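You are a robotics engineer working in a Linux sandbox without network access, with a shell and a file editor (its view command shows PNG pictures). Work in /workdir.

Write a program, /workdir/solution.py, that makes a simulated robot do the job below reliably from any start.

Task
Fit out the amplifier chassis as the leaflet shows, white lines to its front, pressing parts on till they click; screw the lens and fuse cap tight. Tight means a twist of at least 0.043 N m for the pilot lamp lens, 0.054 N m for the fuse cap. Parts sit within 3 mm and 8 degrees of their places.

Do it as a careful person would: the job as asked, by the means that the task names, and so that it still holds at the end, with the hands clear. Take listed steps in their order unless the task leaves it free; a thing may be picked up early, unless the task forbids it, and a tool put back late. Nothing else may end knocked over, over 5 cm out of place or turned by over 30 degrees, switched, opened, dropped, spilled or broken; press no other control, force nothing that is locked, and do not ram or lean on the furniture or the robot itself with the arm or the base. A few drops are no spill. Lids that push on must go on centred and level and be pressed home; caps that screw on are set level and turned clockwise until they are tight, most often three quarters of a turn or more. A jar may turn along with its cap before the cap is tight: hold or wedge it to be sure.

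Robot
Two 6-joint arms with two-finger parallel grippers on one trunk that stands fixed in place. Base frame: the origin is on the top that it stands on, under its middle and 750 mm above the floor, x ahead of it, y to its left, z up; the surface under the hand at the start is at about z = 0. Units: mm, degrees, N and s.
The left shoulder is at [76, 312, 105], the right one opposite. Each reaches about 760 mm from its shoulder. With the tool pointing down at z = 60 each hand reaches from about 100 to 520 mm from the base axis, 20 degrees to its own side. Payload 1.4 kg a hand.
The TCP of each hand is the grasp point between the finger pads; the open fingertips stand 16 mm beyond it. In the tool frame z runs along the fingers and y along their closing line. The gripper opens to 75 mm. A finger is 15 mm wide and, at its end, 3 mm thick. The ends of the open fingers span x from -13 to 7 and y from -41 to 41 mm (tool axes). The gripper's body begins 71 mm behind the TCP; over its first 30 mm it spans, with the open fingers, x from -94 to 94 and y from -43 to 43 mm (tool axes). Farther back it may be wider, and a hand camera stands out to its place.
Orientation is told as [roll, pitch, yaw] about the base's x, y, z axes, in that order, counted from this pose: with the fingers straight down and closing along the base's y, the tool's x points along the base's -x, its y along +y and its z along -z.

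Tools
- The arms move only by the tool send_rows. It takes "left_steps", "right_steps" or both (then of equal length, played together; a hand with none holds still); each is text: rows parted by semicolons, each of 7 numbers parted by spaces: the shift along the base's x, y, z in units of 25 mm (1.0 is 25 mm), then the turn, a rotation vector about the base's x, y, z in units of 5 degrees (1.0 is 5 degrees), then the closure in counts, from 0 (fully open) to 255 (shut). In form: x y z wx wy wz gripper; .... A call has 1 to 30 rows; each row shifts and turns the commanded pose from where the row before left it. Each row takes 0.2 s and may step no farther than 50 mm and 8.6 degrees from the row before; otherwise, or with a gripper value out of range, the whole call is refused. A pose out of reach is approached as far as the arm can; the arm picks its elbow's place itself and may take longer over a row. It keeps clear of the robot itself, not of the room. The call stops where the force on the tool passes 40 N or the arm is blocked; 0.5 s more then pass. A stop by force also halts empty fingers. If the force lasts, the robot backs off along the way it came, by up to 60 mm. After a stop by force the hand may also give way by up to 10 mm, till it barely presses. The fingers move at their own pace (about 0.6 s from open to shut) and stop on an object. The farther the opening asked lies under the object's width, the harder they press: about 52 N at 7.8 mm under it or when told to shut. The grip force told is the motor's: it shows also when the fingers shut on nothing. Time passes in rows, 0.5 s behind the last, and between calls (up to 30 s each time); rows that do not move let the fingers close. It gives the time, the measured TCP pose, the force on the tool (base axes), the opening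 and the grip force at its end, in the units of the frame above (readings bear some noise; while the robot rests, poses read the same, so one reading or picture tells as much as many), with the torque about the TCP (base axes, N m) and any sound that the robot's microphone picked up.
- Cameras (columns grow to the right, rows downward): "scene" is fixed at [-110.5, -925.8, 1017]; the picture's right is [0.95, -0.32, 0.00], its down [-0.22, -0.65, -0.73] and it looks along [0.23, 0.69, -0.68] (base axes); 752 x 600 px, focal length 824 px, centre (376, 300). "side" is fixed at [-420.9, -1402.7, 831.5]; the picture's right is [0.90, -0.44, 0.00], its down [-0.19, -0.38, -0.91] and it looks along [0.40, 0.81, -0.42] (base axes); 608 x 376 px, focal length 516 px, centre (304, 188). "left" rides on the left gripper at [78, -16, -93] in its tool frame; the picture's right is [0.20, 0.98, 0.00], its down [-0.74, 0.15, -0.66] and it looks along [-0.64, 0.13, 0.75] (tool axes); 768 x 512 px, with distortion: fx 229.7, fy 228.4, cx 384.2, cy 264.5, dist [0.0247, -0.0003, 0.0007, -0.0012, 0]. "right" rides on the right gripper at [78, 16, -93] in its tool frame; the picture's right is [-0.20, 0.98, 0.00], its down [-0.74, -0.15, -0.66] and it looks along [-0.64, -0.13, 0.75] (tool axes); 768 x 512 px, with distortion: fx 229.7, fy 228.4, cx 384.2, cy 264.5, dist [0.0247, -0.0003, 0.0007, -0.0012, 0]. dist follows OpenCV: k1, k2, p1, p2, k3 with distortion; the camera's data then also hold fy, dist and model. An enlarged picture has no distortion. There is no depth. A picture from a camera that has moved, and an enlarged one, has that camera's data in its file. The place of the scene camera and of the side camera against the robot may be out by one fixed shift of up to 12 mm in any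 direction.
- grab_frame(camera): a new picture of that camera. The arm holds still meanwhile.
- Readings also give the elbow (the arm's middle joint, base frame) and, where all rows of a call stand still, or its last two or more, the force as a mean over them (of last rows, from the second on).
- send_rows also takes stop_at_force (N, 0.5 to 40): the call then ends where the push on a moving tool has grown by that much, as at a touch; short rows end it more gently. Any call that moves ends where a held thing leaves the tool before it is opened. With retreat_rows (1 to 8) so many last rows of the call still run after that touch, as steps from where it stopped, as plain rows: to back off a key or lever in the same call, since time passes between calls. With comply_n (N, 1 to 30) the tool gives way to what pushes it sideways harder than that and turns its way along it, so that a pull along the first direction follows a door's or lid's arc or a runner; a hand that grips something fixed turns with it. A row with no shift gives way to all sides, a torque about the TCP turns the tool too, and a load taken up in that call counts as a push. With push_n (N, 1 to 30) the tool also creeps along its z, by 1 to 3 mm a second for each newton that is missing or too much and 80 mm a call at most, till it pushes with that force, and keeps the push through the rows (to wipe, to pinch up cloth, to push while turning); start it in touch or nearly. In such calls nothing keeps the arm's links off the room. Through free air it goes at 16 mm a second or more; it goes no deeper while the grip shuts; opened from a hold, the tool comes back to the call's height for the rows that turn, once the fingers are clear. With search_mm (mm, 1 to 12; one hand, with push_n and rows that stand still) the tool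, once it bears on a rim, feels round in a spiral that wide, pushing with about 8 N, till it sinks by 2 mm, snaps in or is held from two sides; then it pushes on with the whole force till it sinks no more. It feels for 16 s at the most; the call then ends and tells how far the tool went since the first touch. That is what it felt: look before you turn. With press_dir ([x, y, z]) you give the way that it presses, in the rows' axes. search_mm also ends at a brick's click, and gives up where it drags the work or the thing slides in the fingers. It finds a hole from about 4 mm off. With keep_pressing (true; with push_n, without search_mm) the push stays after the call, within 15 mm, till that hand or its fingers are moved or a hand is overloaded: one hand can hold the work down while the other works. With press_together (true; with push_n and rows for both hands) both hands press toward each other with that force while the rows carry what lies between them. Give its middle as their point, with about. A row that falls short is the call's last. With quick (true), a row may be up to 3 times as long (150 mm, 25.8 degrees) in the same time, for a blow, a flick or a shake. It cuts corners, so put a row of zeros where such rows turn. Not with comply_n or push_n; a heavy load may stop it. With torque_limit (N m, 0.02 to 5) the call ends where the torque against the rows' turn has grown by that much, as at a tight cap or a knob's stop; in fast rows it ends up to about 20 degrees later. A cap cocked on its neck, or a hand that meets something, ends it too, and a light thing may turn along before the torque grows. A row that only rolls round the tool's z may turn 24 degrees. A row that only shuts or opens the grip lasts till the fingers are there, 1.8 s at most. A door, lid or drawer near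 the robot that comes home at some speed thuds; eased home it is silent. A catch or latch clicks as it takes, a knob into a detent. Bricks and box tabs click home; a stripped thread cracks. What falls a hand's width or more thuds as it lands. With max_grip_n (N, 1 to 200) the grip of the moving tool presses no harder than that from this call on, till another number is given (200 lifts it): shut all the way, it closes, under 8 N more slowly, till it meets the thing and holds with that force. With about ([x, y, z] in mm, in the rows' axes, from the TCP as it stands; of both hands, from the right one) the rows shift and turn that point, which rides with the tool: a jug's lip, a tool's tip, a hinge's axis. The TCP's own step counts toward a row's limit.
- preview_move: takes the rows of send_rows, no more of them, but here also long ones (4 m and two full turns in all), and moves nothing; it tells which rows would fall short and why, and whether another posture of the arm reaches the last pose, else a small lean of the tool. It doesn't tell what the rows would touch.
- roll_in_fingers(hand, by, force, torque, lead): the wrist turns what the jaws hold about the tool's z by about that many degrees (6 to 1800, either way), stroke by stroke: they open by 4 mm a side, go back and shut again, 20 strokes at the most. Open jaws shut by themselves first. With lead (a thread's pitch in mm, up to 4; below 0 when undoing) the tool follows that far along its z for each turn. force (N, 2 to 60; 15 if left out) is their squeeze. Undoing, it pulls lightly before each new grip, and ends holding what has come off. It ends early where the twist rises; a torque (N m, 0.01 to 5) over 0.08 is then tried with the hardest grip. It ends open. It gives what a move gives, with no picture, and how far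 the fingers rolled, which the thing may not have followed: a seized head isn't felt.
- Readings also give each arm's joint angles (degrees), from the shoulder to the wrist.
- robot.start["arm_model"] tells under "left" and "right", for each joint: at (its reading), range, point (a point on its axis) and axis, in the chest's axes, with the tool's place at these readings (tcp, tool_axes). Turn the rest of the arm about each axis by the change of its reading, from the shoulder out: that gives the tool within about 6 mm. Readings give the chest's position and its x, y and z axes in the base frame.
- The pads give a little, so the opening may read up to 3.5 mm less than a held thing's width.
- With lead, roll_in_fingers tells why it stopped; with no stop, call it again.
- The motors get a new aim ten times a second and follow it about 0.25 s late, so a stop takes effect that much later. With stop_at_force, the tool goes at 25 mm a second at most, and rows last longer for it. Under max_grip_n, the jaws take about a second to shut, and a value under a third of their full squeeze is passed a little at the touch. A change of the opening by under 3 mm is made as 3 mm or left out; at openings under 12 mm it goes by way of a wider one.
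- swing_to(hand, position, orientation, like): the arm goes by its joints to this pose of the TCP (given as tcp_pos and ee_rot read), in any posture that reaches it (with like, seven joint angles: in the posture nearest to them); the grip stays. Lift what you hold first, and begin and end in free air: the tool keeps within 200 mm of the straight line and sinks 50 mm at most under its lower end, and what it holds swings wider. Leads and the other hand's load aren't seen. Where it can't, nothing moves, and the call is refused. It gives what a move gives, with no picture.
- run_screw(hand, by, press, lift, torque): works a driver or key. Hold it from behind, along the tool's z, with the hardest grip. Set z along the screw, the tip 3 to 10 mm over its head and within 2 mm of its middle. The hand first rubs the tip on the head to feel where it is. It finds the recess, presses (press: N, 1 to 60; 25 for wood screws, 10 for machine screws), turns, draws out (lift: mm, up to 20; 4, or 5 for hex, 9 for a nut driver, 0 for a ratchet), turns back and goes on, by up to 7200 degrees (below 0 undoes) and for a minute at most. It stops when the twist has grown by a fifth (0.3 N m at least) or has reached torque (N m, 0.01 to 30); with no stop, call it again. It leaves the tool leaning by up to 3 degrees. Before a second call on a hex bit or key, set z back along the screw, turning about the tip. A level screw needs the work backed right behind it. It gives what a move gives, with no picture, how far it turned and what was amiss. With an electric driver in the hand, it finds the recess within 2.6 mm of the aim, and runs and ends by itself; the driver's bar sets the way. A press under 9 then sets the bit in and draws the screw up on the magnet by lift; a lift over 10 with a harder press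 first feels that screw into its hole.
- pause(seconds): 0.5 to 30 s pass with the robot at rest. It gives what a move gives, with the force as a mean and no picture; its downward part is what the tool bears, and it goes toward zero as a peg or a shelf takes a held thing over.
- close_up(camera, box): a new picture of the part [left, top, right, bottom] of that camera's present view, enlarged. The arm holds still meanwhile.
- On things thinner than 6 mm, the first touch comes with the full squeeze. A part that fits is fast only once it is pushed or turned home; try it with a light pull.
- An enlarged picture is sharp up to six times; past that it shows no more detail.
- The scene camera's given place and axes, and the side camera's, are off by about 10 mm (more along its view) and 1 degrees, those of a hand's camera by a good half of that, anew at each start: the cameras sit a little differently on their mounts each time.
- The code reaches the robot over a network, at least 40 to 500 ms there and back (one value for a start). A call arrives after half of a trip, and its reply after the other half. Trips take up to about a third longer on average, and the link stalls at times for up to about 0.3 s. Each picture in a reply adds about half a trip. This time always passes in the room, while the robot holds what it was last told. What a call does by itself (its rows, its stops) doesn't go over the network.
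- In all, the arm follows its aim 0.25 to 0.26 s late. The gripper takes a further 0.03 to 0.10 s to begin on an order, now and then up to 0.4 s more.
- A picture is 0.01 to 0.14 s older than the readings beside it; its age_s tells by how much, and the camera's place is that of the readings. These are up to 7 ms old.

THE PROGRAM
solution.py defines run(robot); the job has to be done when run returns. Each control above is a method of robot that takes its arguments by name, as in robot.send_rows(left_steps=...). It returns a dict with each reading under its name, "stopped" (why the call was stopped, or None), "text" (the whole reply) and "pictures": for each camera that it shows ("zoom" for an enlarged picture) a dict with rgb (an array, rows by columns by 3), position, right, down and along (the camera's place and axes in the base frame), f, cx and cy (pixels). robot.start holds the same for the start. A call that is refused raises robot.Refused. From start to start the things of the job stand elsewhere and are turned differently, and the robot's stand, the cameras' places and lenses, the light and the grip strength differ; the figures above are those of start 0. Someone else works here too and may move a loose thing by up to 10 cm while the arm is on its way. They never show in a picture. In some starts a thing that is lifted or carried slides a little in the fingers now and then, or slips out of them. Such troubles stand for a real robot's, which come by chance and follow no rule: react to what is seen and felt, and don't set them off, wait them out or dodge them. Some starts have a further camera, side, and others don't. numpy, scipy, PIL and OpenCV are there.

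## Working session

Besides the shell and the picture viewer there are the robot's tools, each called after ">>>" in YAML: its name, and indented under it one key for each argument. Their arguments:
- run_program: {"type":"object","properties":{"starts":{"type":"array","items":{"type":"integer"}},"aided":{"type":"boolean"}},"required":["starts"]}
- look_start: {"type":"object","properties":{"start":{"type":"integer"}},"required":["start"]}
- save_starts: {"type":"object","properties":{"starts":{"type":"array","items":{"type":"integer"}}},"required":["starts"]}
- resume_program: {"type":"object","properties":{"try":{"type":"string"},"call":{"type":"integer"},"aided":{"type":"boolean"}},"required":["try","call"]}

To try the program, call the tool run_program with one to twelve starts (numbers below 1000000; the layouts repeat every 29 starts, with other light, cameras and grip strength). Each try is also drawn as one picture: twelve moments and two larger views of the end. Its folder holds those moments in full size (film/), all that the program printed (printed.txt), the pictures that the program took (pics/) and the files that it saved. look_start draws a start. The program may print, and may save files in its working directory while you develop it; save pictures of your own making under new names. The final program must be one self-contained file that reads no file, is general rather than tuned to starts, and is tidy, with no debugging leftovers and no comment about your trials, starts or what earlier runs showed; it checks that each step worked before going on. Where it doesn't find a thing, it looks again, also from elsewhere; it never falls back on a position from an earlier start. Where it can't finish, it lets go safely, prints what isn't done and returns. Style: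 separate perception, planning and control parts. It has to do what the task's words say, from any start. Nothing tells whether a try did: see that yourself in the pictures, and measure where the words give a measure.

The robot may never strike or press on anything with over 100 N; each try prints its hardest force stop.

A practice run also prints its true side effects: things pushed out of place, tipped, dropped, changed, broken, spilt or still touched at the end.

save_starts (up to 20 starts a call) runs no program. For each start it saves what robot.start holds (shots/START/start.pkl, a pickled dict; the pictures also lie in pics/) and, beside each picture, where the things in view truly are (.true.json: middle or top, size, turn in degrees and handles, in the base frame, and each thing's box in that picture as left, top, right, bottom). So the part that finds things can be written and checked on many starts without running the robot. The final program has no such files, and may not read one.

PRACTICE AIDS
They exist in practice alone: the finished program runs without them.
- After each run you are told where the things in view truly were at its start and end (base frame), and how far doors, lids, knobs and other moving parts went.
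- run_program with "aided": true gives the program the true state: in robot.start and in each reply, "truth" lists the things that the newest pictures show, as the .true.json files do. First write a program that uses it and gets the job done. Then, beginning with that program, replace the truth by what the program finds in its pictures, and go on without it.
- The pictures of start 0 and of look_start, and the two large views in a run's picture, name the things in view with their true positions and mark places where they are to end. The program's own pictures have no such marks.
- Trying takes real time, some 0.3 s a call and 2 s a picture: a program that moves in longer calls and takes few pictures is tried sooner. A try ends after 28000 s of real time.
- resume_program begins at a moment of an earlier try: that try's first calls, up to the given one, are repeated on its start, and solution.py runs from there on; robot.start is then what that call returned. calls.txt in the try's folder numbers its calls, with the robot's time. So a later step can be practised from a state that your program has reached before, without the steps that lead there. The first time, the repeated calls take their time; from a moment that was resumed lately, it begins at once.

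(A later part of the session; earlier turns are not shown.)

```bash
cd /workdir && cat src/j_job.py
```

```text
# ======================================================================================
# Control: taking, putting down and fitting the parts
# ======================================================================================

HOVER = 7.0
TIGHT = 0.1  # N m; well over what the lens and the cap need
SCREW_GRIP, END_GRIP, FULL_GRIP = {LENS: 18, CAP: 32}, 20, 200  # N
# How a part is rubbed over a rim, try after try: the strokes' heading, half their length, half their spread, the force.
RUBS = ((0, 7.5, 2.8, 1.5), (90, 7.5, 3.6, 1.5), (45, 9, 4.2, 0.7), (135, 9, 4.2, 2.5), (0, 9, 5.5, 1.0))


def is_askew(part):
    """Whether a part's white line has been seen to point too far from the front."""
    return part.line_seen and abs(wrap(heading(part.T[:3, 0]) - 180)) > 7.5


def zigzag(angle, stroke, spread):
    return [stroke * (abs((i + 2) % 8 - 4) / 2 - 1) * level(angle) + spread * (i / 13 - 1) * level(angle + 90) for i in range(27)]


class Job:
    def __init__(self, robot):
        self.cell, self.seats = Cell(robot), seats_in_order()
        self.whim, self.stumped = 0.0, 0

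    # -- choosing

    def planner(self, part, seat, spare=12.0):
        cell = self.cell
        rooms = {arm: Room(cell.things(arm, part) + cell.other(arm).solids(cell.other(arm).rest_posture)) for arm in cell.arms}
        return Planner(rooms, cell.ground, part, seat, self.whim, spare)

    def loose(self, kind):
        return [part for part in self.cell.parts if part.kind is kind and not part.fitted]

    def choose(self, seat):
        """The next move toward filling a seat."""
        self.cell.forget_mirages()
        if not self.loose(seat.kind) and not self.cell.find_missing(seat.kind):
            raise GiveUp(f"no {seat.kind.name} is to be seen")

        def planners(spare=12.0):
            return [self.planner(part, seat, spare) for part in self.loose(seat.kind)]

        def reaching(spare):
            return [planner.reach_in(endwise) for endwise in (False, True) for planner in planners(spare)]

        move = (next_move(planners()) or next_move(planners(), [Planner.nudged_free]) or next_move(reaching(12.0))
                or next_move(reaching(7.0)) or next_move(planners(), [Planner.nudged_anyhow]))
        if move is None:
            self.stumped += 1
            for part in self.loose(seat.kind):
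                self.cell.look_round_for(part)
            raise (Setback if self.stumped < 6 else GiveUp)(f"no way is found to take a {seat.kind.name}")
        return move

    def allows(self, move, tool):
        """Whether the hand that makes a move can be at a pose."""
        arm, cell = move.arm, self.cell
        clearance, q = Clearance(arm.model, Room(cell.things(arm, move.part)), move.opening), arm.model.joints(tool)
        return arm.kinematics.margin(q) > 2.5 and clearance.of_arm(q) > -1.5

    # -- taking

    def grip(self, move, harder=1.0):
        arm, kind = move.arm, move.part.kind
        endwise = move.gap == kind.length
        arm.grip(move.part, harder * (END_GRIP if endwise else SCREW_GRIP.get(kind, FULL_GRIP)))
        if not (0.85 if endwise else 0.55) * move.gap < arm.gap < max(move.gap, 2 * kind.radius) + 3:
            move.part.doubts += 2 * (arm.gap < 2)
            arm.release(move.opening)
            raise Setback(f"the fingers did not close on the {kind.name}")

    def approach(self, move):
        """Brings the hand before the part and has a close look; gives the tool's pose on the part,
        or None if the move has to be planned anew."""
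        arm, part, cell = move.arm, move.part, self.cell
        back = pose(p=-way_back(part.kind, move.grip) * EZ)
        before = Part(part.kind, part.T)
        vouched, part.vouched = part.vouched, False
        cell.rest(cell.other(arm))
        if not cell.come_before(arm, part, part.T @ move.grip @ back, move.opening) and not vouched:
            cell.look_round_for(part)
            return None
        if move.seated and part.kind.line and not part.line_seen:
            part.line_hidden = not cell.look_for_line(arm, part)
            return None
        tool = shifted(turned(before.T, rotvec(align(before.axis, part.axis)), before.middle), part.middle - before.middle) @ move.grip
        if (norm(part.middle - before.middle) > 8 or angle_between(part.axis, before.axis) > 12
                or not self.allows(move, tool) or not self.allows(move, move.tool_at_end(inv(tool) @ part.T))):
            return None
        arm.aim = arm.read
        arm.glide(tool @ back)
        return tool

    def nudge(self, move, tool):
        """Moves a lying part with the closed fingertips."""
        arm, part, before = move.arm, move.part, move.part.T
        part.nudges.append((part.middle, unit(move.place[:3, 3] - before[:3, 3])))
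        first, *others = [shifted(tool, shift) for shift in move.stroke]
        if arm.close_in(first):
            arm.glide(*others, stride=2.0)
        part.T = move.place
        self.cell.get_clear(arm)
        self.cell.get_sight_of(arm, part)
        if not self.cell.look_again(arm, part):
            part.T = before
            if not self.cell.look_again(arm, part):
                self.cell.look_round_for(part)
        if part.blocked_ways:
            part.failures.append((arm.name, tool))

    def take(self, move, tool):
        """Grips and lifts the part."""
        arm, part = move.arm, move.part
        try:
            if not arm.close_in(tool):
                raise Setback(f"the fingers met something on their way to the {part.kind.name}")
            self.grip(move)
        except Setback:
            part.failures.append((arm.name, tool))
            raise
        part.line_seen, part.line_hidden = part.line_seen and part.tilt < 30, False
        part.history.append(part.T)
        part.likeness, part.doubts = 1.0, 0
        arm.glide(*way_out(self.cell.clearance(arm), arm.tool, part), stride=6.0)

    # -- putting down

    def bring(self, move, height):
        """Carries the part to this height over its place and looks at it; gives the tool's pose for the place."""
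        arm = move.arm
        self.cell.travel(arm, arm.posture(shifted(move.tool_at_end(arm.held), height * EZ)))
        self.cell.look_in_hand(arm)
        tool = move.tool_at_end(arm.held)
        if not self.allows(move, tool):
            raise Setback(f"the {move.part.kind.name} has slid in the fingers")
        arm.aim = arm.read
        return tool

    def let_go(self, move, gently=False):
        arm = move.arm
        back = way_back(move.part.kind, inv(arm.held))
        arm.release(move.opening, gently)
        away = arm.aimed @ pose(p=-back * EZ)
        if arm.reaches(away):
            arm.glide(away)
        else:
            self.cell.get_clear(arm)

    def touch_down(self, arm, tool, deepest):
        """Aims at a pose and then ever deeper till the held part bears on something, and leaves it resting there."""
        arm.glide(tool, stride=4.0)
        for depth in range(4, deepest + 1, 4):
            before = arm.tool[2, 3]
            arm.glide(shifted(tool, -depth * EZ), stride=4.0)
            if arm.tool[2, 3] > before - 2:
                break
        arm.glide(shifted(tool, (arm.tool[2, 3] - tool[2, 3] - 0.3) * EZ))

    def park(self, move):
        self.touch_down(move.arm, self.bring(move, 14.0), 20)
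        self.let_go(move, gently=True)

    def put_down(self, arm, seat):
        """Puts a held part down wherever its present hold allows."""
        self.cell.get_clear(arm)
        self.cell.look_in_hand(arm)
        planner = self.planner(arm.part, seat).take_only_by([(arm, inv(arm.held), 0.0)])
        move = next_move([planner], (Planner.upright, Planner.laid_down))
        if move is None:
            raise Setback(f"no place is found for the {arm.part.kind.name}")
        self.park(move)

    # -- fitting

    def is_caught(self, arm, tool_at):
        """Whether something round the held part keeps it from going to and fro, and it has not climbed out of that."""
        height = arm.part.T[2, 3]
        middle, way, ends = tool_at(height + 1.2), level(heading(arm.tool[:3, 0])), []
        for side in (7, -7):
            arm.glide(shifted(middle, side * way), stride=5.0)
            ends.append(arm.part.T[:3, 3] @ way)
        arm.glide(middle, shifted(middle, -5 * EZ), stride=5.0)
        return ends[0] - ends[1] < 6.5 and arm.part.T[2, 3] < height + 2

    def slip_past(self, arm, tool_at, seat, rim, wary):
        """Lowers the held part onto a rim and rubs it to and fro there till it sinks; gives whether it has.

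        If wary, its height alone is not trusted to tell that it has sunk at once."""
        part = arm.part
        arm.glide(tool_at(rim - 7), stride=3.5)
        touch, facing = part.T[2, 3], heading(arm.tool[:3, 0])
        sunk = (touch < rim - 4.8 and not wary) or (touch < rim - 1.8 and self.is_caught(arm, tool_at))
        for angle, stroke, spread, force in RUBS:
            if not sunk:
                arm.rub([shifted(tool_at(touch), shift) for shift in zigzag(facing + angle, stroke, spread) + [0 * EX]], force)
                sunk = part.T[2, 3] < touch - 2.7 or (part.T[2, 3] < rim - 1.8 and self.is_caught(arm, tool_at))
        return (sunk or self.is_caught(arm, tool_at)) and norm((part.T[:3, 3] - seat.place)[:2]) < part.kind.radius + 2

    def press_home(self, arm, tool_at, seat):
        """Presses ever harder till the part clicks; gives whether it has."""
        for force in (12, 20, 28, 35, 41, 47):
            if arm.clicked or not arm.press(arm.posture(tool_at(arm.part.T[2, 3])), force):
                break
        arm.glide(tool_at(max(arm.part.T[2, 3], seat.home)))
        return arm.clicked

    def sweep(self, move, tool, seat):
        """How far the open hand can turn about a seat's axis from a pose, backward and forward."""
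        arm = move.arm
        hand = Clearance(arm.model, Room(self.cell.things(arm, move.part)), move.opening - 4)

        def free(angle):
            T = turned(tool, angle * EZ, seat.place)
            return arm.kinematics.margin(arm.model.joints(T)) > 5 and hand.of_hand(T) > min(hand.of_hand(tool) - 0.5, 2.0)

        first, last = (next((angle for angle in range(0, 240 * way, 4 * way) if not free(angle + 4 * way)), 240 * way) for way in (1, -1))
        if first - last < 36:
            raise Setback(f"there is no room to turn the {move.part.kind.name}")
        return first, last

    def screw(self, move, tool_at, seat):
        """Turns the part clockwise, stroke by stroke, till it is tight; gives whether it is."""
        arm, part = move.arm, move.part
        start = arm.part.T[2, 3]
        first, last = self.sweep(move, tool_at(seat.home + 1), seat)
        angle, done = 0.0, 0.0

        def height(done):
            return max(start - seat.lead * done / 360, seat.home)

        def at(angle, done, over=0.0):
            return turned(tool_at(height(done) + over), angle * EZ, seat.place)

        while done < 2400:
            stops = 0
            while angle > last + 8 and stops < 2:
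                push = -4.0 if done < 300 else -2.0
                stopped = arm.twist([at(a, done + angle - a, push) for a in np.arange(angle - 6, last - 1, -6)], TIGHT)
                turn = (angle - heading((arm.tool @ inv(tool_at(0)))[:3, 0]) + 30) % 360 - 30
                angle, done = angle - turn, done + turn
                if not stopped:
                    break
                stops = stops + 1 if turn < 20 else 1
            arm.glide(at(angle, done))
            if stops == 2:
                return done > 300
            arm.release(move.opening - 4)
            arm.glide(*[at(a, done, 3.0) for a in np.linspace(angle, first, math.ceil((first - angle) / 8.2) + 1)], at(first, done))
            arm.settle(at(first, done), 1.0, 2)
            part.T, angle = seat.pose(height(done)), first
            self.grip(move, 1 if done < 1400 else 1.5)
        return False

    def lower(self, arm, tool_at, seat):
        self.touch_down(arm, tool_at(seat.home), 4)
        return arm.part.T[2, 3] < seat.home + 4

    def make_fast(self, move, tool_at, seat):
        if seat.lead:
            return self.screw(move, tool_at, seat)
        return (self.press_home if seat.pressed else self.lower)(move.arm, tool_at, seat)

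    def is_stuck(self, arm, tool_at):
        """Pulls lightly at the held part; gives whether it stays where it is."""
        height = arm.part.T[2, 3]
        for pull, give in ((8, 3.0), (13, 4.5)):
            arm.glide(tool_at(height + pull), stride=3.0)
            if arm.part.T[2, 3] > height + give:
                return False
        arm.glide(tool_at(height))
        return True

    def grip_anew(self, move, tool_at):
        """Lets a part that is wedged on its seat right itself, and grips it again."""
        arm, part = move.arm, move.part
        arm.release(arm.gap + 6)
        arm.settle(tool_at(part.T[2, 3]))
        self.grip(move)

    def fit(self, move, seat):
        """Brings the held part to its seat and makes it fast there."""
        arm, part = move.arm, move.part
        if seat.lead:
            back = self.sweep(move, move.tool_at_end(arm.held), seat)[0]
            move.place = turned(move.place, (back - 4) * EZ, seat.place)
        for wary in (seat.lead > 0, True):
            tool = self.bring(move, seat.clear + HOVER - seat.home)
            if part.kind.line and not part.line_seen:
                raise Setback(f"the {part.kind.name}'s white line is not to be seen")

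            def tool_at(height):
                return shifted(tool, (height - seat.home) * EZ)

            arm.glide(tool_at(seat.clear + 3))
            arm.settle(tool_at(seat.clear + 3))
            arm.clicked = False
            fast = all(self.slip_past(arm, tool_at, seat, rim, wary) for rim in seat.rims) and self.make_fast(move, tool_at, seat)
            if not fast and part.T[2, 3] < seat.rims[0] - 1.5 and self.is_stuck(arm, tool_at):
                self.grip_anew(move, tool_at)
                fast = self.make_fast(move, tool_at, seat) or (part.T[2, 3] < seat.home + 2.5 and self.is_stuck(arm, tool_at))
            if fast:
                self.let_go(move)
                part.T, part.fitted = pose(rot(EZ * heading(part.T[:3, 0])), seat.pose(seat.home)[:3, 3]), True
                self.check(arm, part)
                if not (is_askew(part) and self.take_back(move, tool)):
                    return
            self.draw_off(arm, tool_at, seat)
        part.line_seen = False
        raise Setback(f"the {part.kind.name} does not go onto the {seat.name}")

    def take_back(self, move, tool):
        """Grips a part again that has just been let go on its seat; gives whether it has."""
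        arm, part = move.arm, move.part
        try:
            self.cell.travel(arm, arm.posture(tool @ pose(p=-way_back(part.kind, move.grip) * EZ)), move.opening)
            if arm.close_in(tool):
                self.grip(move)
        except Setback as setback:
            print(f"{part.kind.name}: {setback}")
        part.fitted = arm.part is None
        return not part.fitted

    def draw_off(self, arm, tool_at, seat):
        """Lifts the held part off a seat that it does not sit rightly on, pulling ever harder if it has to."""
        for pull in range(0, 49, 12):
            went = arm.pull(tool_at(seat.clear + HOVER + pull))
            if arm.part.T[2, 3] > seat.clear - 2:
                return
            if not went:
                break
        arm.glide(tool_at(arm.part.T[2, 3]))
        arm.release(arm.gap + 12)
        raise GiveUp(f"the {seat.kind.name} is stuck on the {seat.name}, but does not sit rightly")

    def check(self, arm, part):
        """Sees that a part has stayed on its seat, and how it is turned; it counts as loose again if it is found elsewhere."""
        cell, there, part.line_seen = self.cell, False, False
        for lean in (None, *LEANS[1:]):
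            if lean is None or cell.aim(arm, part.middle, 190, lean):
                there |= find_in_place(part, [cell.look_at(arm, part)])
                if there and (not part.kind.line or part.line_seen and not is_askew(part)):
                    return
        if not there:
            known, part.line_seen = list(cell.parts), False
            cell.look_round_for(part)
            if not any(other.kind is part.kind and norm(other.middle - part.middle) > 12 for other in cell.parts if other not in known):
                cell.parts = known

    # -- the whole job

    def recover(self, seat):
        """Gets both hands empty and into free air after a setback."""
        for arm in self.cell.arms:
            part = arm.part
            if part and arm.gap < 0.5 * arm.held_gap:
                arm.part = None
                self.cell.look_round_for(part)
            elif part:
                self.put_down(arm, seat)
            else:
                self.cell.get_clear(arm)

    def fill(self, seat):
        self.whim, self.stumped, troubled = 0.0, 0, False
        for _ in range(32):
            try:
                if troubled:
                    self.recover(seat)
                troubled = False
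                move = self.choose(seat)
                tool = self.approach(move)
                if tool is None:
                    self.whim += 0.2
                elif move.stroke is not None:
                    self.nudge(move, tool)
                else:
                    self.take(move, tool)
                    self.fit(move, seat) if move.seated else self.park(move)
                if move.part.fitted and is_askew(move.part):
                    raise GiveUp(f"the white line of the {seat.kind.name} on the {seat.name} is not to the front")
                if move.part.fitted and move.part in self.cell.parts:
                    return
            except Setback as setback:
                print(f"{seat.kind.name}: {setback}")
                self.whim, troubled = self.whim + 0.7, True
        raise GiveUp(f"the {seat.kind.name} could not be fitted")

    def run(self):
        self.cell.unfold()
        for arm in self.cell.arms:
            self.cell.survey(arm)
        for arm in self.cell.arms:
            self.cell.complete_survey(arm)
        while self.seats:
            self.fill(self.seats[0])
            self.seats.pop(0)

    def drop_off(self, arm):
        """Lowers the held part straight down onto whatever is there, and lets go."""
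        self.touch_down(arm, arm.tool, 200)
        arm.release(arm.gap + 12)
        arm.glide(shifted(arm.aimed, 30 * EZ))

    def finish(self):
        """Lets go safely of what is still held, and takes the hands away."""
        for arm in self.cell.arms:
            steps = [lambda: arm.part and self.put_down(arm, self.seats[0]), lambda: arm.part and self.drop_off(arm),
                     lambda: self.cell.rest(arm)]
            for step in steps:
                try:
                    step()
                except Setback as setback:
                    print(f"While clearing away: {setback}.")


def run(robot):
    cv2.setNumThreads(1)
    job = Job(robot)
    try:
        job.run()
    except Exception as reason:  # whatever has stopped the job, the hands have to let go safely
        print(f"Stopped: {reason}.")
    job.finish()
    print("Not done: " + "; ".join(f"{seat.kind.name} on the {seat.name}" for seat in job.seats) if job.seats else "All parts are fitted.")
```

```bash
cd /workdir && sed -n 122,210p src/g_moves.py; cat src/a2_bench.py
```

```text
        joints, room = arm.model.rough_joints(tools), self.rooms[arm]
        margin = arm.kinematics.margin(joints)
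        groups = hand_groups(round(width + self.spare * (width > 0)), round(width - 1), arm.kinematics.sign_of_side)
        clear = np.full(margin.shape, -99.0)
        clear[margin > 0] = room.least_distance(tools[margin > 0], groups, 6.0)
        T, points = tools[clear > -3], arm.kinematics.wrist_points(joints[clear > -3])
        wrist = room.distances((points @ T[:, :3, :3].transpose(0, 2, 1) + T[:, None, :3, 3]).reshape(-1, 3)).min(1).reshape(-1, 4)
        clear[clear > -3] = np.minimum(clear[clear > -3], wrist.min(1) - LINK_RADIUS - 6)
        return margin, clear

    @staticmethod
    def _strain_of(arm, tools, margin, clear):
        stretch = np.maximum(np.linalg.norm(tools[:, :2, 3] - arm.foot[:2], axis=1) - 380, 0)
        ease = 0.25 * np.maximum(13 - margin, 0) + (stretch / 60) ** 2 + np.maximum(stretch - 160, 0) / 5
        return 3 / (np.abs(clear) + 0.7) - 0.45 + ease + np.arccos(np.clip(-tools[:, 2, 2], -1, 1))

    def _strain(self, arm, tools, width, among):
        """The cost of having the open hand at each of these poses; infinite where it cannot be."""
        tools, strain = tools[among], np.full(among.shape, np.inf)
        margin, clear = self.room_for_hand(arm, tools, width)
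        strain[among] = np.where((margin > 5) & (clear > 0.7), self._strain_of(arm, tools, margin, clear), np.inf)
        return strain

    def _table(self, arm, T, chosen, rise=25.0):
        """The costs of the chosen holds (rows) at each turn (columns) on the part at a pose.

        The hand also has to rise from there and to draw back along its fingers."""
        tools, width = T @ TURNS @ self.holds.grips[chosen, None], self.holds.widths[chosen].max(initial=0)
        back, raised = tools.copy(), tools.copy()
        back[..., 3] -= tools[..., 2] * np.array([way_back(self.kind, grip) for grip in self.holds.grips[chosen]])[:, None, None]
        raised[..., 2, 3] += rise
        margin = np.minimum(*[arm.kinematics.margin(arm.model.rough_joints(poses)) for poses in (back, raised)])
        table = self._strain(arm, tools, width, margin > 4) + 0.2 * np.maximum(9 - margin, 0)
        return table + 0.3 * self._strain(arm, back, width, np.isfinite(table)) + self.whim * RANDOM.random(table.shape)

    def _fits(self, arm, chosen):
        """The holds with which an arm can seat the part, and their costs."""
        seat = self.seat
        table = self._table(arm, seat.pose(seat.home), chosen, seat.clear + 7 - seat.home)
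        table += (self.holds.costs + self.holds.leans / 8)[chosen, None]
        if seat.lead:
            beside = [[np.roll(np.isfinite(table), way * step, 1) for step in range(1, 17)] for way in (1, -1)]
            sweep = 15 * np.cumprod(beside, 1).sum((0, 1))
            table += np.where(sweep < 60, np.inf, 1200 / np.maximum(sweep, 1) - 5)
        elif self.kind.pins[0] and self.kind.line:
            table += 1.5 * (np.abs(wrap(SPINS - 180)) > 50)
        best = np.argsort(table.min(1))[:10]
        best = best[np.isfinite(table[best].min(1))]
        return chosen[best], table[best]

    def _misgivings(self, arm, tools):
        """The cost of poses that are like those in which an arm has failed to get the part."""
        costs = np.zeros(tools.shape[:-2])
        for T in [T for name, T in self.part.failures if name == arm.name]:
            apart = np.linalg.norm(tools[..., :3, 3] - T[:3, 3], axis=-1) / 30
            turned_away = np.linalg.norm(tools[..., :3, :3] - T[:3, :3], axis=(-2, -1))
            costs += 5 * np.exp(-apart ** 2 - turned_away ** 2)
        return costs

    def _takes(self, arm):
        """The costs of all holds on the part where it is."""
        if arm not in self.takes:
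            table = self._table(arm, self.part.T, np.arange(len(self.holds.costs))) + self.holds.costs[:, None]
            self.takes[arm] = table + self._misgivings(arm, self.part.T @ TURNS @ self.holds.grips[:, None])
        return self.takes[arm]

    def take_only_by(self, offers):
        """Lets the part be taken by these (arm, grip, cost) alone."""
        first = len(self.holds.grips)
        self.holds = Holds(self.kind, np.array([*self.holds.grips] + [grip for _, grip, _ in offers]))
        self.takes = {arm: np.full((len(self.holds.grips), len(SPINS)), np.inf) for arm in self.rooms}
        for row, (arm, _, cost) in enumerate(offers, first):
            self.takes[arm][row, 0] = cost
        return self

    def reach_in(self, endwise):
        """For a part that none of the usual holds can get at: seeks the clearest grips between and beside them,
        or those from end to end."""
        length = self.kind.length
        grips_for, width, heights = (end_grips_at, length, [length / 2] * 2) if endwise else (grips_at, 2 * self.kind.radius, (2, length - 2))
        low, high = vec(-180, -135, heights[0], 8, -4), vec(180, 135, heights[1], 13, 4)
        offers = []
        for arm in self.rooms if width + self.spare <= OPEN else ():
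            guesses = RANDOM.uniform(low, high, (1500 if endwise else 12000, 5))
            for step in range(7):
                grips = grips_for(*guesses.T)
                tools = self.part.T @ grips
                margin, clear = self.room_for_hand(arm, tools, width)
                back = np.minimum(*self.room_for_hand(arm, tools @ pose(p=-30 * EZ), width)) if step else margin


# ======================================================================================
# The workplace. All places are in the bench frame: its origin is on the table under the
# middle of the chassis, x points to the chassis's back, y to its left and z up. Where the
# bench stands against the robot is found anew at each start.
# ======================================================================================

MAT_TOP, CHASSIS_TOP = 9.0, 59.0
DESK = (-345.0, 330.0, -630.0, 750.0)
MAT = (-125.0, 92.0, -456.0, 456.0)
CHASSIS = (-85.0, 85.0, -200.0, 200.0)
STRIP = (-83.4, -37.6, -197.0, 197.0)
TRANSFORMERS = [((14.0, 72.0, -100.0, -40.0), 110.0), ((5.0, 80.0, -192.0, -110.0), 128.0)]
BIG_RACK, BIG_RACK_TOP = (52.0, 92.0, 228.0, 449.0), 24.6
SMALL_RACK, SMALL_RACK_TOP = (-4.8, 27.2, 232.0, 372.0), 21.2
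BIG_HOLES = [vec(72.1, 251.0 + 58.0 * i, BIG_RACK_TOP) for i in range(4)]
SMALL_HOLES = [vec(11.2, 252.0 + 50.0 * i, SMALL_RACK_TOP) for i in range(3)]
FUSE_STAND = vec(-42.0, 247.0, 21.0)
OCTAL_SOCKETS = [vec(51, 140, 73), vec(51, 78, 73), vec(51, 16, 73), vec(-5, -4, 73)]
NOVAL_SOCKETS = [vec(-3, 165, 67.2), vec(-3, 113, 67.2), vec(-3, 61, 67.2)]
SHAFTS = [vec(-59, 165 - 48 * i, 72) for i in range(5)]
PILOT_STUD = vec(-59, -95, 68)
FUSE_HOLDER = vec(-59, -160, 79)
LEAFLET_GUESS = vec(150, 20, 0)
LEAFLET_PICTURES = [[(-57.5, 22), (-57.5, 80), (-194.5, 80), (-194.5, 22)], [(87.5, 46), (71, 80), (-38, 57), (-22, 19)],
                    [(196.5, 40), (183.5, 67), (105.5, 50), (116.5, 22)]]


class Solid:
    """A box or, if round, a cylinder along its z; T is the pose of its middle."""

    def __init__(self, T, half, round=False, material="other"):
        self.T, self.half, self.round, self.material = T, vec(*half), round, material


def block(outline, top, bottom=-50.0, material="other"):
    x0, x1, y0, y1 = outline
    middle = ((x0 + x1) / 2, (y0 + y1) / 2, (top + bottom) / 2)
    return Solid(pose(p=middle), ((x1 - x0) / 2, (y1 - y0) / 2, (top - bottom) / 2), False, material)


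def rod(a, b, radius):
    return Solid(pose(frame_on_axis(b - a), (a + b) / 2), (radius, radius, norm(b - a) / 2), True)


def post(top, radius):
    return rod(top * (1, 1, 0), top, radius)


def floors():
    """The table, and the board with the mat on it."""
    return [block((-900, 900, -1200, 1200), 0.0, material="table"), block(MAT, MAT_TOP, material="mat"),
            block(np.add(MAT, (-3, 3, -3, 3)), MAT_TOP - 1.5, material="wood")]


def fixtures():
    solids = [block(CHASSIS, CHASSIS_TOP, material="steel"), block(STRIP, CHASSIS_TOP + 0.3, material="strip"),
              block(BIG_RACK, BIG_RACK_TOP, material="wood"), block(SMALL_RACK, SMALL_RACK_TOP, material="wood"),
              block(FUSE_STAND[[0, 0, 1, 1]] + (-12, 12, -12, 12), FUSE_STAND[2], material="wood"),
              *[block(outline, top) for outline, top in TRANSFORMERS], post(PILOT_STUD, 6.0), post(FUSE_HOLDER, 6.7)]
    solids += [post(p, 16.3) for p in OCTAL_SOCKETS] + [post(p, 10.6) for p in NOVAL_SOCKETS]
    return solids + [post(p, 3.2) for p in SHAFTS]


def fixture_balls():
    """Balls (x, y, z, radius) that cover the round fixtures and the racks' holes, which could be taken for parts."""
    posts = [solid for solid in fixtures() if solid.round]
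    holes = [(*hole, 13.0) for hole in BIG_HOLES] + [(*hole, 9.0) for hole in SMALL_HOLES]
    return np.array(holes + [(*s.T[:2, 3], z, s.half[0] + 1) for s in posts for z in np.linspace(CHASSIS_TOP + 3, 2 * s.half[2], 3)])


def leaflet_pose(x, y, turn):
    """The leaflet leans back behind the chassis; its origin is the middle of its lower edge."""
    return pose(rot(EZ * turn) @ rot(EY * 20), (x, y, 0))


def leaflet_solid(T=None):
    """The room that the leaflet takes up at a pose or, as long as that is not known, anywhere that it may stand."""
    if T is None:
        return Solid(leaflet_pose(105, 20, 0) @ pose(p=(70, 0, 150)), (70, 240, 170))
    return Solid(T @ pose(p=(30, 0, 150)), (37, 217, 167))


def furniture():
    return [block((188, 330, 374, 491), 90.0), block((141, 190, 395, 475), 39.5, 35.5),  # label printer, its tray
            block((205, 330, 268, 348), 120.0),  # stapler
            block((56, 122, 529, 720), 28.0), block((118, 330, 529, 720), 52.0), block((66, 106, 540, 720), 33.0),  # scale
            block((-74, 40, 544, 700), 80.0),  # carton
            block((100, 215, -402, -227), 42.0), block((215, 330, -402, -227), 70.0),  # calculator
            block((126.5, 330, -700, -455.5), 42.5),  # desk tray
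            block((DESK[1], 500, -900, 900), 900.0), block((-900, 500, DESK[3], 900), 900.0)]  # walls


class Room:
    """A set of solids that tells distances and lines of sight."""

    def __init__(self, solids):
        self.solids = list(solids)
        self.into = np.array([inv(s.T) for s in self.solids])
        self.R = self.into[:, :3, :3].transpose(2, 1, 0).reshape(3, -1)
        self.p = self.into[:, :3, 3].T
        self.half = np.array([s.half for s in self.solids]).T
        self.round = np.array([s.round for s in self.solids])

    def _local(self, points):
        return (points @ self.R).reshape(len(points), *self.p.shape) + self.p

    @staticmethod
    def _distance(local, half, round):
        """Signed distances of points, given in their solids' own axes along the second dimension."""
        c = np.abs(local)
        x = np.where(round, np.hypot(c[:, 0], c[:, 1]), c[:, 0]) - half[0]
        y = np.where(round, x, c[:, 1] - half[1])
        z = c[:, 2] - half[2]
        outside = np.maximum(x, 0) ** 2 + np.maximum(y, 0) ** 2 * ~round + np.maximum(z, 0) ** 2
        return np.sqrt(outside) + np.minimum(np.maximum(np.maximum(x, y), z), 0)

    def distances(self, points):
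        """The signed distance of each point (rows) from each solid (columns)."""
        return self._distance(self._local(points), self.half, self.round)

    def least_distance(self, poses, groups, enough):
        """For each pose of a body made of groups of balls, its distance from the room, if less than enough."""
        middles = groups[..., :3].mean(1)
        sizes = (np.linalg.norm(groups[..., :3] - middles[:, None], axis=-1) + groups[..., 3]).max(1)
        least = np.full(len(poses), float(enough))
        for first in range(0, len(poses), 200):
            T = poses[first:first + 200]
            rough = self.distances((middles @ T[:, :3, :3].transpose(0, 2, 1) + T[:, None, :3, 3]).reshape(-1, 3))
            n, group, solid = np.nonzero(rough.reshape(len(T), len(groups), -1) < sizes[:, None] + enough)
            into = self.into[solid] @ T[n]
            local = into[:, :3, :3] @ groups[group, :, :3].transpose(0, 2, 1) + into[:, :3, 3:]
            fine = self._distance(local, self.half[:, solid, None], self.round[solid, None]) - groups[group, :, 3]
            np.minimum.at(least, first + n, fine.min(1))
        return least

    def _entries(self, starts, ways, shrink):
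        """Where along each way (rows) it enters each solid (columns), taken as a box; infinite if it does not."""
        a = self._local(starts).astype(np.float32)
        d = (ways @ self.R).reshape(len(ways), 3, -1).astype(np.float32) + 1e-9
        half = np.maximum(self.half - shrink, 0.1).astype(np.float32)
        half[:2] *= np.where(self.round, 0.9, 1.0)
        t0, t1 = (-half - a) / d, (half - a) / d
        enter, leave = np.minimum(t0, t1).max(1), np.maximum(t0, t1).min(1)
        return np.where((enter < leave) & (leave > 0), enter, np.inf)

    def hides(self, eye, points):
        """Whether a solid stands between the eye and each point."""
        return self._entries(points, eye - points, 1.0).min(1) < 1

    def cast(self, start, ways):
        """Which solid each ray from a point meets first, and how far along its way."""
        entries = np.concatenate([self._entries(start[None], ways[i:i + 2000], 0.0) for i in range(0, len(ways), 2000)])
        return entries.argmin(1), entries.min(1)
```

```bash
cd /workdir && cat src/i_cell.py; cat exp/x7.py; cat dev/t119.py; cat runs/043_start918/printed.txt | head -50
```

```text
# ======================================================================================
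# Control: both arms on the bench. Moves them clear of everything and looks for the parts.
# ======================================================================================

TIP_WINDOW = (256, 165, 512, 336)

# For each arm: where it looks to learn its errors (target, lean of the view, heading of the hand),
# where it then looks for parts, the area that this covers and the parts that are laid out there.
SIGHTS = {"left": [((0, 120, 59), (0, 0), None), ((-20, 280, 20), (0, 0), 70), ((0, 60, 59), (0, 0.3), -100),
                   ((-30, 180, 59), (0.2, 0), -80)],
          "right": [((-20, -170, 59), (0, 0), None), ((-30, -150, 59), (0, -0.2), 130), ((-30, -190, 40), (0, 0), -20)]}
UNDER_TRAY = ((160, 435), (-1.3, -0.25))
LOOKS = {"left": [((-40, 290), (0, 0)), ((-40, 410), (0, 0)), ((0, 510), (0, -0.2)), ((60, 430), (0, 0)),
                  ((130, 460), (-0.2, -0.1)), ((130, 300), (-0.2, 0)), ((50, 290), (0, 0)), ((0, 360), (-0.5, 0)), UNDER_TRAY],
         "right": [((-105, -130), (-0.15, 0)), ((-80, -220), (0, 0)), ((-60, -310), (0, 0)), ((-60, -430), (0, 0)),
                   ((50, -450), (0, 0)), ((50, -370), (0, 0)), ((50, -270), (0, 0))]}
AREAS = {"left": [(-125, 190, 205, 550)], "right": [(-135, 125, -520, -205), (-135, -90, -205, -60)]}
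LAID_OUT = {"left": [POWER, RECTIFIER, CAPACITOR, PREAMP], "right": [SHIELD, LENS, CAP, BLACK_KNOB, RED_KNOB]}
LEANS = ((0, 0), (-0.6, 0), (0, 0.5), (0, -0.5))
LOW_LEANS = (UNDER_TRAY[1], (-1.8, -0.3))
SEARCH_SPOTS = list(itertools.product((-280, -170, -60, 40, 140), range(-550, 661, 110)))


class Cell:
    """The two arms with what is known of the bench."""

    def __init__(self, robot):
        self.arms = [Arm(robot, "left"), Arm(robot, "right")]
        self.edges, self.ground = bench_edges(), Ground()
        self.parts, self.mirages, self.leaflet, self.searches = [], [], None, 0
        self.unseen = {"left": [block(AREAS["left"][0], 88.0)], "right": [block(AREAS["right"][0], 65.0)]}
        self.last_seen = {kind: vec(*np.reshape(AREAS[side][0], (2, 2)).mean(1), 0) for side in AREAS for kind in LAID_OUT[side]}
        self.last_seen[FUSE], self.fuse = FUSE_STAND, Part(FUSE, pose(p=FUSE_STAND * (1, 1, 0) + MAT_TOP * EZ))

    def other(self, arm):
        return self.arms[1 - self.arms.index(arm)]

    def things(self, arm, without=None):
        """What stands on the bench round an arm."""
        solids = floors() + fixtures() + furniture() + [leaflet_solid(self.leaflet)] + arm.stand_solids()
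        return solids + [solid for part in self.parts if part is not without for solid in part.solids()]

    def clearance(self, arm, gap=0.0):
        room = Room(self.things(arm, arm.part) + self.unseen[arm.name] + self.other(arm).solids())
        return Clearance(arm.model, room, max(gap, arm.gap), arm.load)

    def get_clear(self, arm):
        """Draws the hand straight away from whatever is close to it."""
        arm.aim = arm.read
        arm.glide(way_clear(self.clearance(arm), arm.q), stride=6.0)

    def travel(self, arm, goal, gap=None):
        """Takes an arm to a posture by a clear path, with its fingers going to a gap on the way."""
        clearance = self.clearance(arm, gap or 0.0)
        for margin in (16.0, 10.0, 6.0):
            if clearance.of_arm(arm.q) < 2 or margin < 16:
                self.get_clear(arm)
            path = plan_path(clearance, arm.q, goal, margin)
            if path:
                arm.closure = arm.closure if gap is None else closure_for(gap)
                return arm.follow(path)
        raise Setback(f"the {arm.name} arm finds no clear path")

    def rest(self, arm):
        if np.abs(arm.q - arm.rest_posture).max() > 6:
            self.travel(arm, arm.rest_posture)

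    def aim(self, arm, target, distance, lean=(0, 0), heading_wanted=None):
        """Brings the camera over a target, leaning toward the arm's foot as far as it has to; False if it cannot."""
        clearance, blocked = self.clearance(arm, OPEN), 0
        home = unit((arm.foot - target) * (1, 1, 0))
        for farther in (1.0, 1.12, 1.3):
            for inward in (0.0, 0.15, 0.3, -0.15, 0.5, 0.75, -0.3, 1.0, 1.4):
                eye = target + farther * distance * unit(vec(*lean, 1) + inward * home)
                posture = viewpoint(clearance, arm.q, eye, target, heading_wanted=heading_wanted)
                if posture is not None and blocked < 2:
                    try:
                        self.travel(arm, posture, OPEN)
                        return True
                    except Setback:
                        blocked += 1
        return False

    def overview(self, arm):
        """A whole picture, placed by the bench's edges where it shows enough of them."""
        view = arm.picture()
        view.placed = locate_camera(arm.model, view.shot, view, self.edges, Room(self.things(arm)))
        return view

    def enlarged(self, arm, whole, target, zoom):
        half = vec(whole.width, whole.height) / (2 * zoom)
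        middle = np.clip(whole.project(target), half, (whole.width, whole.height) - half)
        return arm.picture([*(middle - half), *(middle + half)])

    def scan_of(self, arm, whole, view, target, without=None):
        """Makes an enlarged picture ready, placed like the whole one that was taken with it."""
        view.T = whole.T @ inv(whole.shot.lens) @ view.shot.lens
        view.tool = view.T @ inv(arm.model.lens(view.shot))
        balls = hand_balls(round(view.gap), arm.kinematics.sign_of_side)
        view.hand = np.column_stack([apply(view.tool, balls[:, :3]), balls[:, 3]])
        return Scan(view, Room(self.things(arm, without)), norm(view.eye - target))

    def look_at(self, arm, part):
        """A close picture of a part from where the arm is."""
        whole = self.overview(arm)
        if part is arm.part:
            part.T = arm.tool @ arm.held
        return self.scan_of(arm, whole, self.enlarged(arm, whole, part.middle, 2.5), part.middle, part)

    def look_again(self, arm, part):
        """Brings a resting part's pose up to date from where the arm is; False if it is not there."""
        return find_again(part, self.look_at(arm, part), self.ground, [other for other in self.parts if other is not part])

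    def get_sight_of(self, arm, part):
        """If other things hide a part from the camera, takes that to where more of it shows; gives whether it has."""
        room, moved = Room(self.things(arm, part)), False
        points = part.at(np.linspace(0.05, 0.95, 10)[:, None] * part.kind.length)
        hidden = {lean: room.hides(part.middle + 215 * unit(vec(*lean, 1)), points).mean() for lean in LEANS + LOW_LEANS}
        for lean in sorted(hidden, key=hidden.get):
            if room.hides(apply(arm.tool, arm.lens[:3, 3]), points).mean() > max(0.55, hidden[lean]):
                moved |= self.aim(arm, part.middle, 215, lean)
        return moved

    def come_before(self, arm, part, tool, gap):
        """Brings the hand to a pose before a resting part, and the part's pose up to date; False if it is not there."""
        self.travel(arm, arm.posture(tool), gap)
        there = self.look_again(arm, part)
        if not there and self.get_sight_of(arm, part):
            there = self.look_again(arm, part)
            self.travel(arm, arm.posture(tool), gap)
            self.overview(arm)
        return there

    def look_in_hand(self, arm):
        """Brings the held part's pose up to date; gives whether it has slid."""
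        scan = self.look_at(arm, arm.part)
        arm.part.T = scan.view.tool @ arm.held
        slid = find_in_hand(arm.part, scan.view.tool, scan)
        arm.held = inv(scan.view.tool) @ arm.part.T
        return slid

    def look_for_line(self, arm, part):
        """Looks at a standing part from one side after another till its white line shows; gives whether it has."""
        for turn in (0, 90, 180, 270, 45, 135, 225, 315):
            side = level(heading(part.T[:3, 0]) + turn)
            if not part.line_seen and self.aim(arm, part.middle, 190, 0.7 * side[:2]):
                self.look_again(arm, part)
        return part.line_seen

    def unfold(self):
        """Draws both hands in and up from where they start, before anything is known of the bench."""
        for arm in self.arms:
            arm.follow([arm.q, vec(arm.q[0], *arm.rest_posture[1:5], arm.q[5])])

    def find_bench(self, arm):
        side = arm.kinematics.sign_of_side
        for swing, shoulder, roll in ((-8, -20, 0), (-28, -15, -25), (-50, -3, -50), (10, -18, 10), (-35, -12, 20), (-58, 3, -30)):
            if side > 0 or swing < -40:
                arm.follow([arm.q, vec(side * swing, shoulder, 82 - shoulder, 83, 0, side * roll)])
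                if self.overview(arm).placed:
                    return
        raise Setback("the chassis was not found")

    def survey(self, arm):
        """Lets an arm learn its errors, and finds the parts at its end of the bench."""
        self.find_bench(arm)
        tips, wholes, pictures, calibrated = [], [], [], False
        sights = [(vec(*target), 215, lean, facing) for target, lean, facing in SIGHTS[arm.name]]
        looks = [(vec(*target, 15), 238, lean, None) for target, lean in LOOKS[arm.name]]
        for number, (target, *how) in enumerate(sights + looks):
            if not self.aim(arm, target, *how):
                continue
            whole = self.overview(arm)
            wholes += [whole] * whole.placed
            if self.leaflet is None and len(wholes) >= 3:
                self.leaflet = locate_leaflet(wholes)
            if number >= len(sights):
                pictures.append((whole, self.enlarged(arm, whole, target, 2.0), target))
            if not calibrated:
                tips = tips[-5:] + [arm.picture(TIP_WINDOW)]
                calibrated = len(tips) == 6 and locate_fingertips(arm.model, tips, arm.gap)
        if not calibrated:
            raise Setback(f"the {arm.name} camera does not show its fingertips")
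        for whole, _, _ in pictures:
            place_again(arm.model, whole, self.edges, Room(self.things(arm)))
        scans = [self.scan_of(arm, *picture) for picture in pictures]
        self.parts += find_parts({kind: kind.count for kind in LAID_OUT[arm.name]}, AREAS[arm.name], scans, self.ground)
        self.notice_fuse(scans)
        self.unseen[arm.name] = []
        self.rest(arm)

    def notice_fuse(self, scans):
        """The fuse is too thin to be told at once from other things, but its stand is where it is to be expected."""
        if self.missing()[FUSE] and is_in_stand(self.fuse) and find_in_place(self.fuse, scans):
            self.parts.append(self.fuse)

    def complete_survey(self, arm):
        """Looks from other sides for the parts that are still missing at an arm's end of the bench."""
        for kind in LAID_OUT[arm.name]:
            while self.missing()[kind] and self.search(kind, self.last_seen[kind], 190, LEANS[1:2]):
                pass
        if self.missing()[FUSE] and arm.name == "left":
            self.search(FUSE, FUSE_STAND, 0, LEANS[1:])

    def missing(self):
        return {kind: kind.count - sum(part.kind is kind for part in self.parts) for kind in KINDS}

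    def search(self, kind, near, within=np.inf, leans=((0, 0),)):
        """Looks for a missing part in ever wider circles round a place; gives whether it was found."""
        missing = self.missing()[kind]
        for usual in leans:
            looks = [(spot, usual) for spot in [near[:2], *SEARCH_SPOTS]] + [UNDER_TRAY]
            for spot, lean in sorted(looks, key=lambda look: norm(near[:2] - look[0])):
                if norm(near[:2] - spot) <= within:
                    self.scour(vec(*spot, 0), lean)
                if self.missing()[kind] < missing:
                    return True
        return False

    def find_missing(self, kind):
        """Searches the whole bench for a part, each time from another side. Mirages get a new chance only if it is nowhere else."""
        for _ in range(len(LEANS) + 1):
            lean, self.searches = LEANS[self.searches % len(LEANS)], self.searches + 1
            if self.search(kind, self.last_seen[kind], leans=[lean]):
                return True
            self.mirages = []
        return False

    def forget_mirages(self):
        """Sets aside what has more than once not been there; the sooner if it has never shown clearly."""
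        for part in [part for part in self.parts if part.doubts >= (3 if part.likeness < CERTAIN else 4)]:
            self.parts.remove(part)
            self.mirages.append(part)

    def scour(self, spot, lean):
        """Looks round a spot for all the parts that are missing."""
        arm = min(self.arms, key=lambda arm: norm(arm.foot - spot))
        target = spot + (self.ground.under(spot) + 10) * EZ
        self.rest(self.other(arm))
        if not self.aim(arm, target, 235, lean):
            return
        whole = self.overview(arm)
        scan = self.scan_of(arm, whole, self.enlarged(arm, whole, target, 2.0), target)
        for balls in [part.balls() for part in self.parts + self.mirages] + [fixture_balls()]:
            scan.cover(balls)
        self.notice_fuse([scan])
        area = np.clip(square(spot, 100), np.repeat(DESK[::2], 2), (205, 205, DESK[3], DESK[3]))
        found = find_parts(self.missing(), [area], [scan], self.ground, self.parts)
        self.parts += found
        for part in found:
            if part.likeness < CERTAIN and not self.confirms(arm, part):
                self.parts.remove(part)

    def confirms(self, arm, part):
        """Whether a part that has been seen from where the camera is shows at the same place from another side too."""
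        seen_from, looks = unit(apply(arm.tool, CAMERA_AT) - part.middle), 0
        for lean in LEANS + LOW_LEANS:
            if looks < 2 and angle_between(vec(*lean, 1), seen_from) > 14 and self.aim(arm, part.middle, 185, lean):
                before = part.middle
                if self.look_again(arm, part) and (norm(part.middle - before) < 3.5 or part.likeness > CERTAIN):
                    return True
                looks += 1
        return looks == 0

    def look_round_for(self, part):
        """Forgets a part that is not where it was thought to be, and looks for it near there."""
        self.parts.remove(part)
        self.last_seen[part.kind], known = part.middle, list(self.parts)
        self.search(part.kind, part.middle, 170)
        for found in [other for other in self.parts if other.kind is part.kind and other not in known][:1]:
            found.history, found.failures, found.nudges = part.history, part.failures, part.nudges
            found.vouched = norm(found.middle - part.middle) < 4
            found.doubts = part.doubts + (not found.vouched)

# the tube under the tray alone; parts laid far away and forgotten
CAP_REAL=1500
FAR={18:(PREAMP,4,[(-170,715),(-170,690),(-170,660)]),1:(PREAMP,4,[(-130,660),(-150,630),(-150,600)]),7:(SHIELD,7,[(-270,-570),(-250,-580),(-200,-580)]),0:(POWER,0,[(-290,480),(-260,500)]),8:(SHIELD,7,[(-60,-510),(-40,-520)]),9:(SHIELD,7,[(-22,-120),(-24,-100)]),10:(SHIELD,7,[(-175,-190),(-170,-160),(-165,-220)])}
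H.far=None
@hook(Arm,'picture')
def _(old,arm,box=None):
    if time.time()-H.t0>CAP_REAL and not H.__dict__.get('over'): H.over=True; raise GiveUp('TIME')
    return old(arm,box)
@hook(Planner,'_spots')
def _(old,pl,arm,size,count,along=0*EX):
    return [(vec(*s,pl.ground.under(vec(*s,0))),3.0*i) for i,s in enumerate(H.far)] if H.far and along.any() else old(pl,arm,size,count,along)
@hook(Job,'nudge')
def _(old,job,m,tool):
    p=m.part; log('  NUDGE way',m.place[:3,3]-p.T[:3,3],'tip',apply(tool,16*EZ),'z',tool[:3,2]*10,'true',true_of(p))
    old(job,m,tool); log('  NUDGED',tell(p),'true',true_of(p))
@hook(Job,'run')
def _(old,job):
    cell=job.cell; cell.unfold()
    for arm in cell.arms: cell.survey(arm)
    for arm in cell.arms: cell.complete_survey(arm)
    if START%29==23:
        for p in cell.parts:
            if p.kind is POWER and p.middle[0]<100: p.fitted=True
        job.seats=job.seats[:1]
    else:
        kind,i,spots=FAR[START%29]; job.seats=[job.seats[i]]
        for attempt in range(5):
            H.far=spots; m=next_move([job.planner(p,job.seats[0]) for p in job.loose(kind)],(Planner.laid_down,)); H.far=None
            if m is None: raise GiveUp('cannot lay far')
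            tool=job.approach(m)
            if tool is not None: break
        was=m.part.middle; job.take(m,tool); job.park(m); cell.rest(m.arm); log('LAID FAR',tell(m.part))
        cell.parts.remove(m.part); cell.last_seen[kind]=was
        for p in job.loose(kind): p.fitted=True
    H.armed=True
    job.fill(job.seats[0]); job.seats.pop(0)
@hook(Job,'park')
def _(old,job,m):
    old(job,m)
    if H.__dict__.get('armed') and (m.part.middle[0]<100 if START%29==23 else m.part.tilt<30): raise GiveUp('FREED '+tell(m.part))
import sys
ARGS=sys.argv[1:]; sys.argv=['x']
exec(open('/workdir/dev/p1.py').read().split("if __name__")[0])
ground=Ground()
def chain(s,k,si,x,y,h):
    arms,parts=setup_truth(s); seat=seats_in_order()[si]
    parts=[p for p in parts if norm((p.middle-(x,y,0))[:2])>40]
    p=placed(k,vec(x,y,k.radius-0.5),level(h)-k.droop*EZ,EZ); out=[]; t=time.time()
    for step in range(6):
        def pl(spare=12): return [Planner({a:Room(floors()+fixtures()+furniture()+[so for o in parts for so in o.solids()]+a.stand()+arms[1-i].solids()) for i,a in enumerate(arms)},ground,p,seat,0.0,spare)]
        m=next_move(pl()); how='usual'
        if m is None: m=next_move(pl(),[Planner.nudged_free]); how='nudge'
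        if m is None: m=next_move([x.reach_in(e) for e in (0,1) for x in pl(12)]); how='r12'
        if m is None: m=next_move([x.reach_in(e) for e in (0,1) for x in pl(7)]); how='r7'
        if m is None: m=next_move(pl(),[Planner.nudged_anyhow]); how='anyhow'
        if m is None: out.append('NO MOVE'); break
        p.nudges+=[(p.middle,EX)]*(m.stroke is not None); p.T=m.place; out.append(f'{how}:{m.cost:.0f}>{p.middle.round().astype(int)}t{p.tilt:.0f}')
        if p.tilt<30: break
    print(s,k.name,(x,y,h),*out,f'{time.time()-t:.0f}s',flush=True)
if ARGS[0]=='far':
    for s,y in ((18,705),(18,738),(1,738),(7,738)):
        for h in (0,90,180,270):
            chain(s,PREAMP,4,-170,min(y,720) if h%180 else y,h)
else:
    for i in range(4): chain(23,POWER,0,165,441,103)
capacitor: the capacitor has left the fingers
fuse: the fuse has left the fingers
fuse: no way is found to take a fuse
fuse: no way is found to take a fuse
fuse: no way is found to take a fuse
Stopped: the fuse could not be fitted.
Not done: fuse on the fuse holder; pilot lamp lens on the pilot lamp; fuse cap on the fuse holder; red knob on the shaft 1; black knob on the shaft 2; black knob on the shaft 3; black knob on the shaft 4; red knob on the shaft 5
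```

```bash
cd /workdir && python dev/pl.py 043 918 1150 1620 | cut -c1-170 | head -90; cat dev/pl.py | head -40
```

```text
177 177
799L@1155(246,127,198) 803R@1172(134,-17,198) 813R@1193(133,-12,175) 815R@1194(133,-12,175) 818R@1202(235,-32,176) 827R@1224(232,-22,155) 829R@1224(232,-22,155) 834L@1258
"""pl.py RUN START [from to]: list hand pictures with times; pl.py RUN START m name...: montage"""
import sys,glob,os,json
from PIL import Image, ImageDraw
run,s=sys.argv[1:3]
d=f'runs/{run}_start{s}/'
fs=sorted([f for f in glob.glob(d+'pics/*.json') if 'zoom' not in f and 'true' not in f and not os.path.basename(f).startswith('000')],key=lambda f:int(os.path.basename(f).split('_')[0]))
calls=[l.split() for l in open(d+'calls.txt') if 'grab_frame' in l]
info={int(os.path.basename(f).split('_')[0]):(f,c) for f,c in zip(fs,calls)}
if len(sys.argv)>3 and sys.argv[3] in 'mz':
    ids=[int(a) for a in sys.argv[4:]]
    n=3 if len(ids)>4 else 2; w=1536//n; h=w*2//3
    M=Image.new('RGB',(w*n,h*((len(ids)+n-1)//n)))
    for i,k in enumerate(ids):
        f,c=info[k]
        p=f[:-5]+'.png' if sys.argv[3]=='m' else d+f'pics/{k+1:03d}_zoom.png'
        im=Image.open(p).convert('RGB'); im.thumbnail((w,h)) if im.size[0]>=w else None
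        if im.size[0]<w and im.size[1]<h:
            r=min(w/im.size[0],h/im.size[1]); im=im.resize((int(im.size[0]*r),int(im.size[1]*r)),Image.LANCZOS)
        ImageDraw.Draw(im).text((5,5),f'{s} {k} t={c[1]} '+str([int(v) for v in json.load(open(f))['position']]),fill=(255,255,0))
        M.paste(im,((i%n)*w,(i//n)*h))
    M.save('v/pl.png')
else:
    a,b=(float(sys.argv[3]),float(sys.argv[4])) if len(sys.argv)>4 else (0,1e9)
    print(len(fs),len(calls))
    print(' '.join(f"{k}{os.path.basename(f).split('_')[1][0].upper()}@{float(c[1]):.0f}("+','.join(str(int(v)) for v in json.load(open(f))['position'])+')' for k,(f,c) in info.items() if a<=float(c[1])<=b))
```

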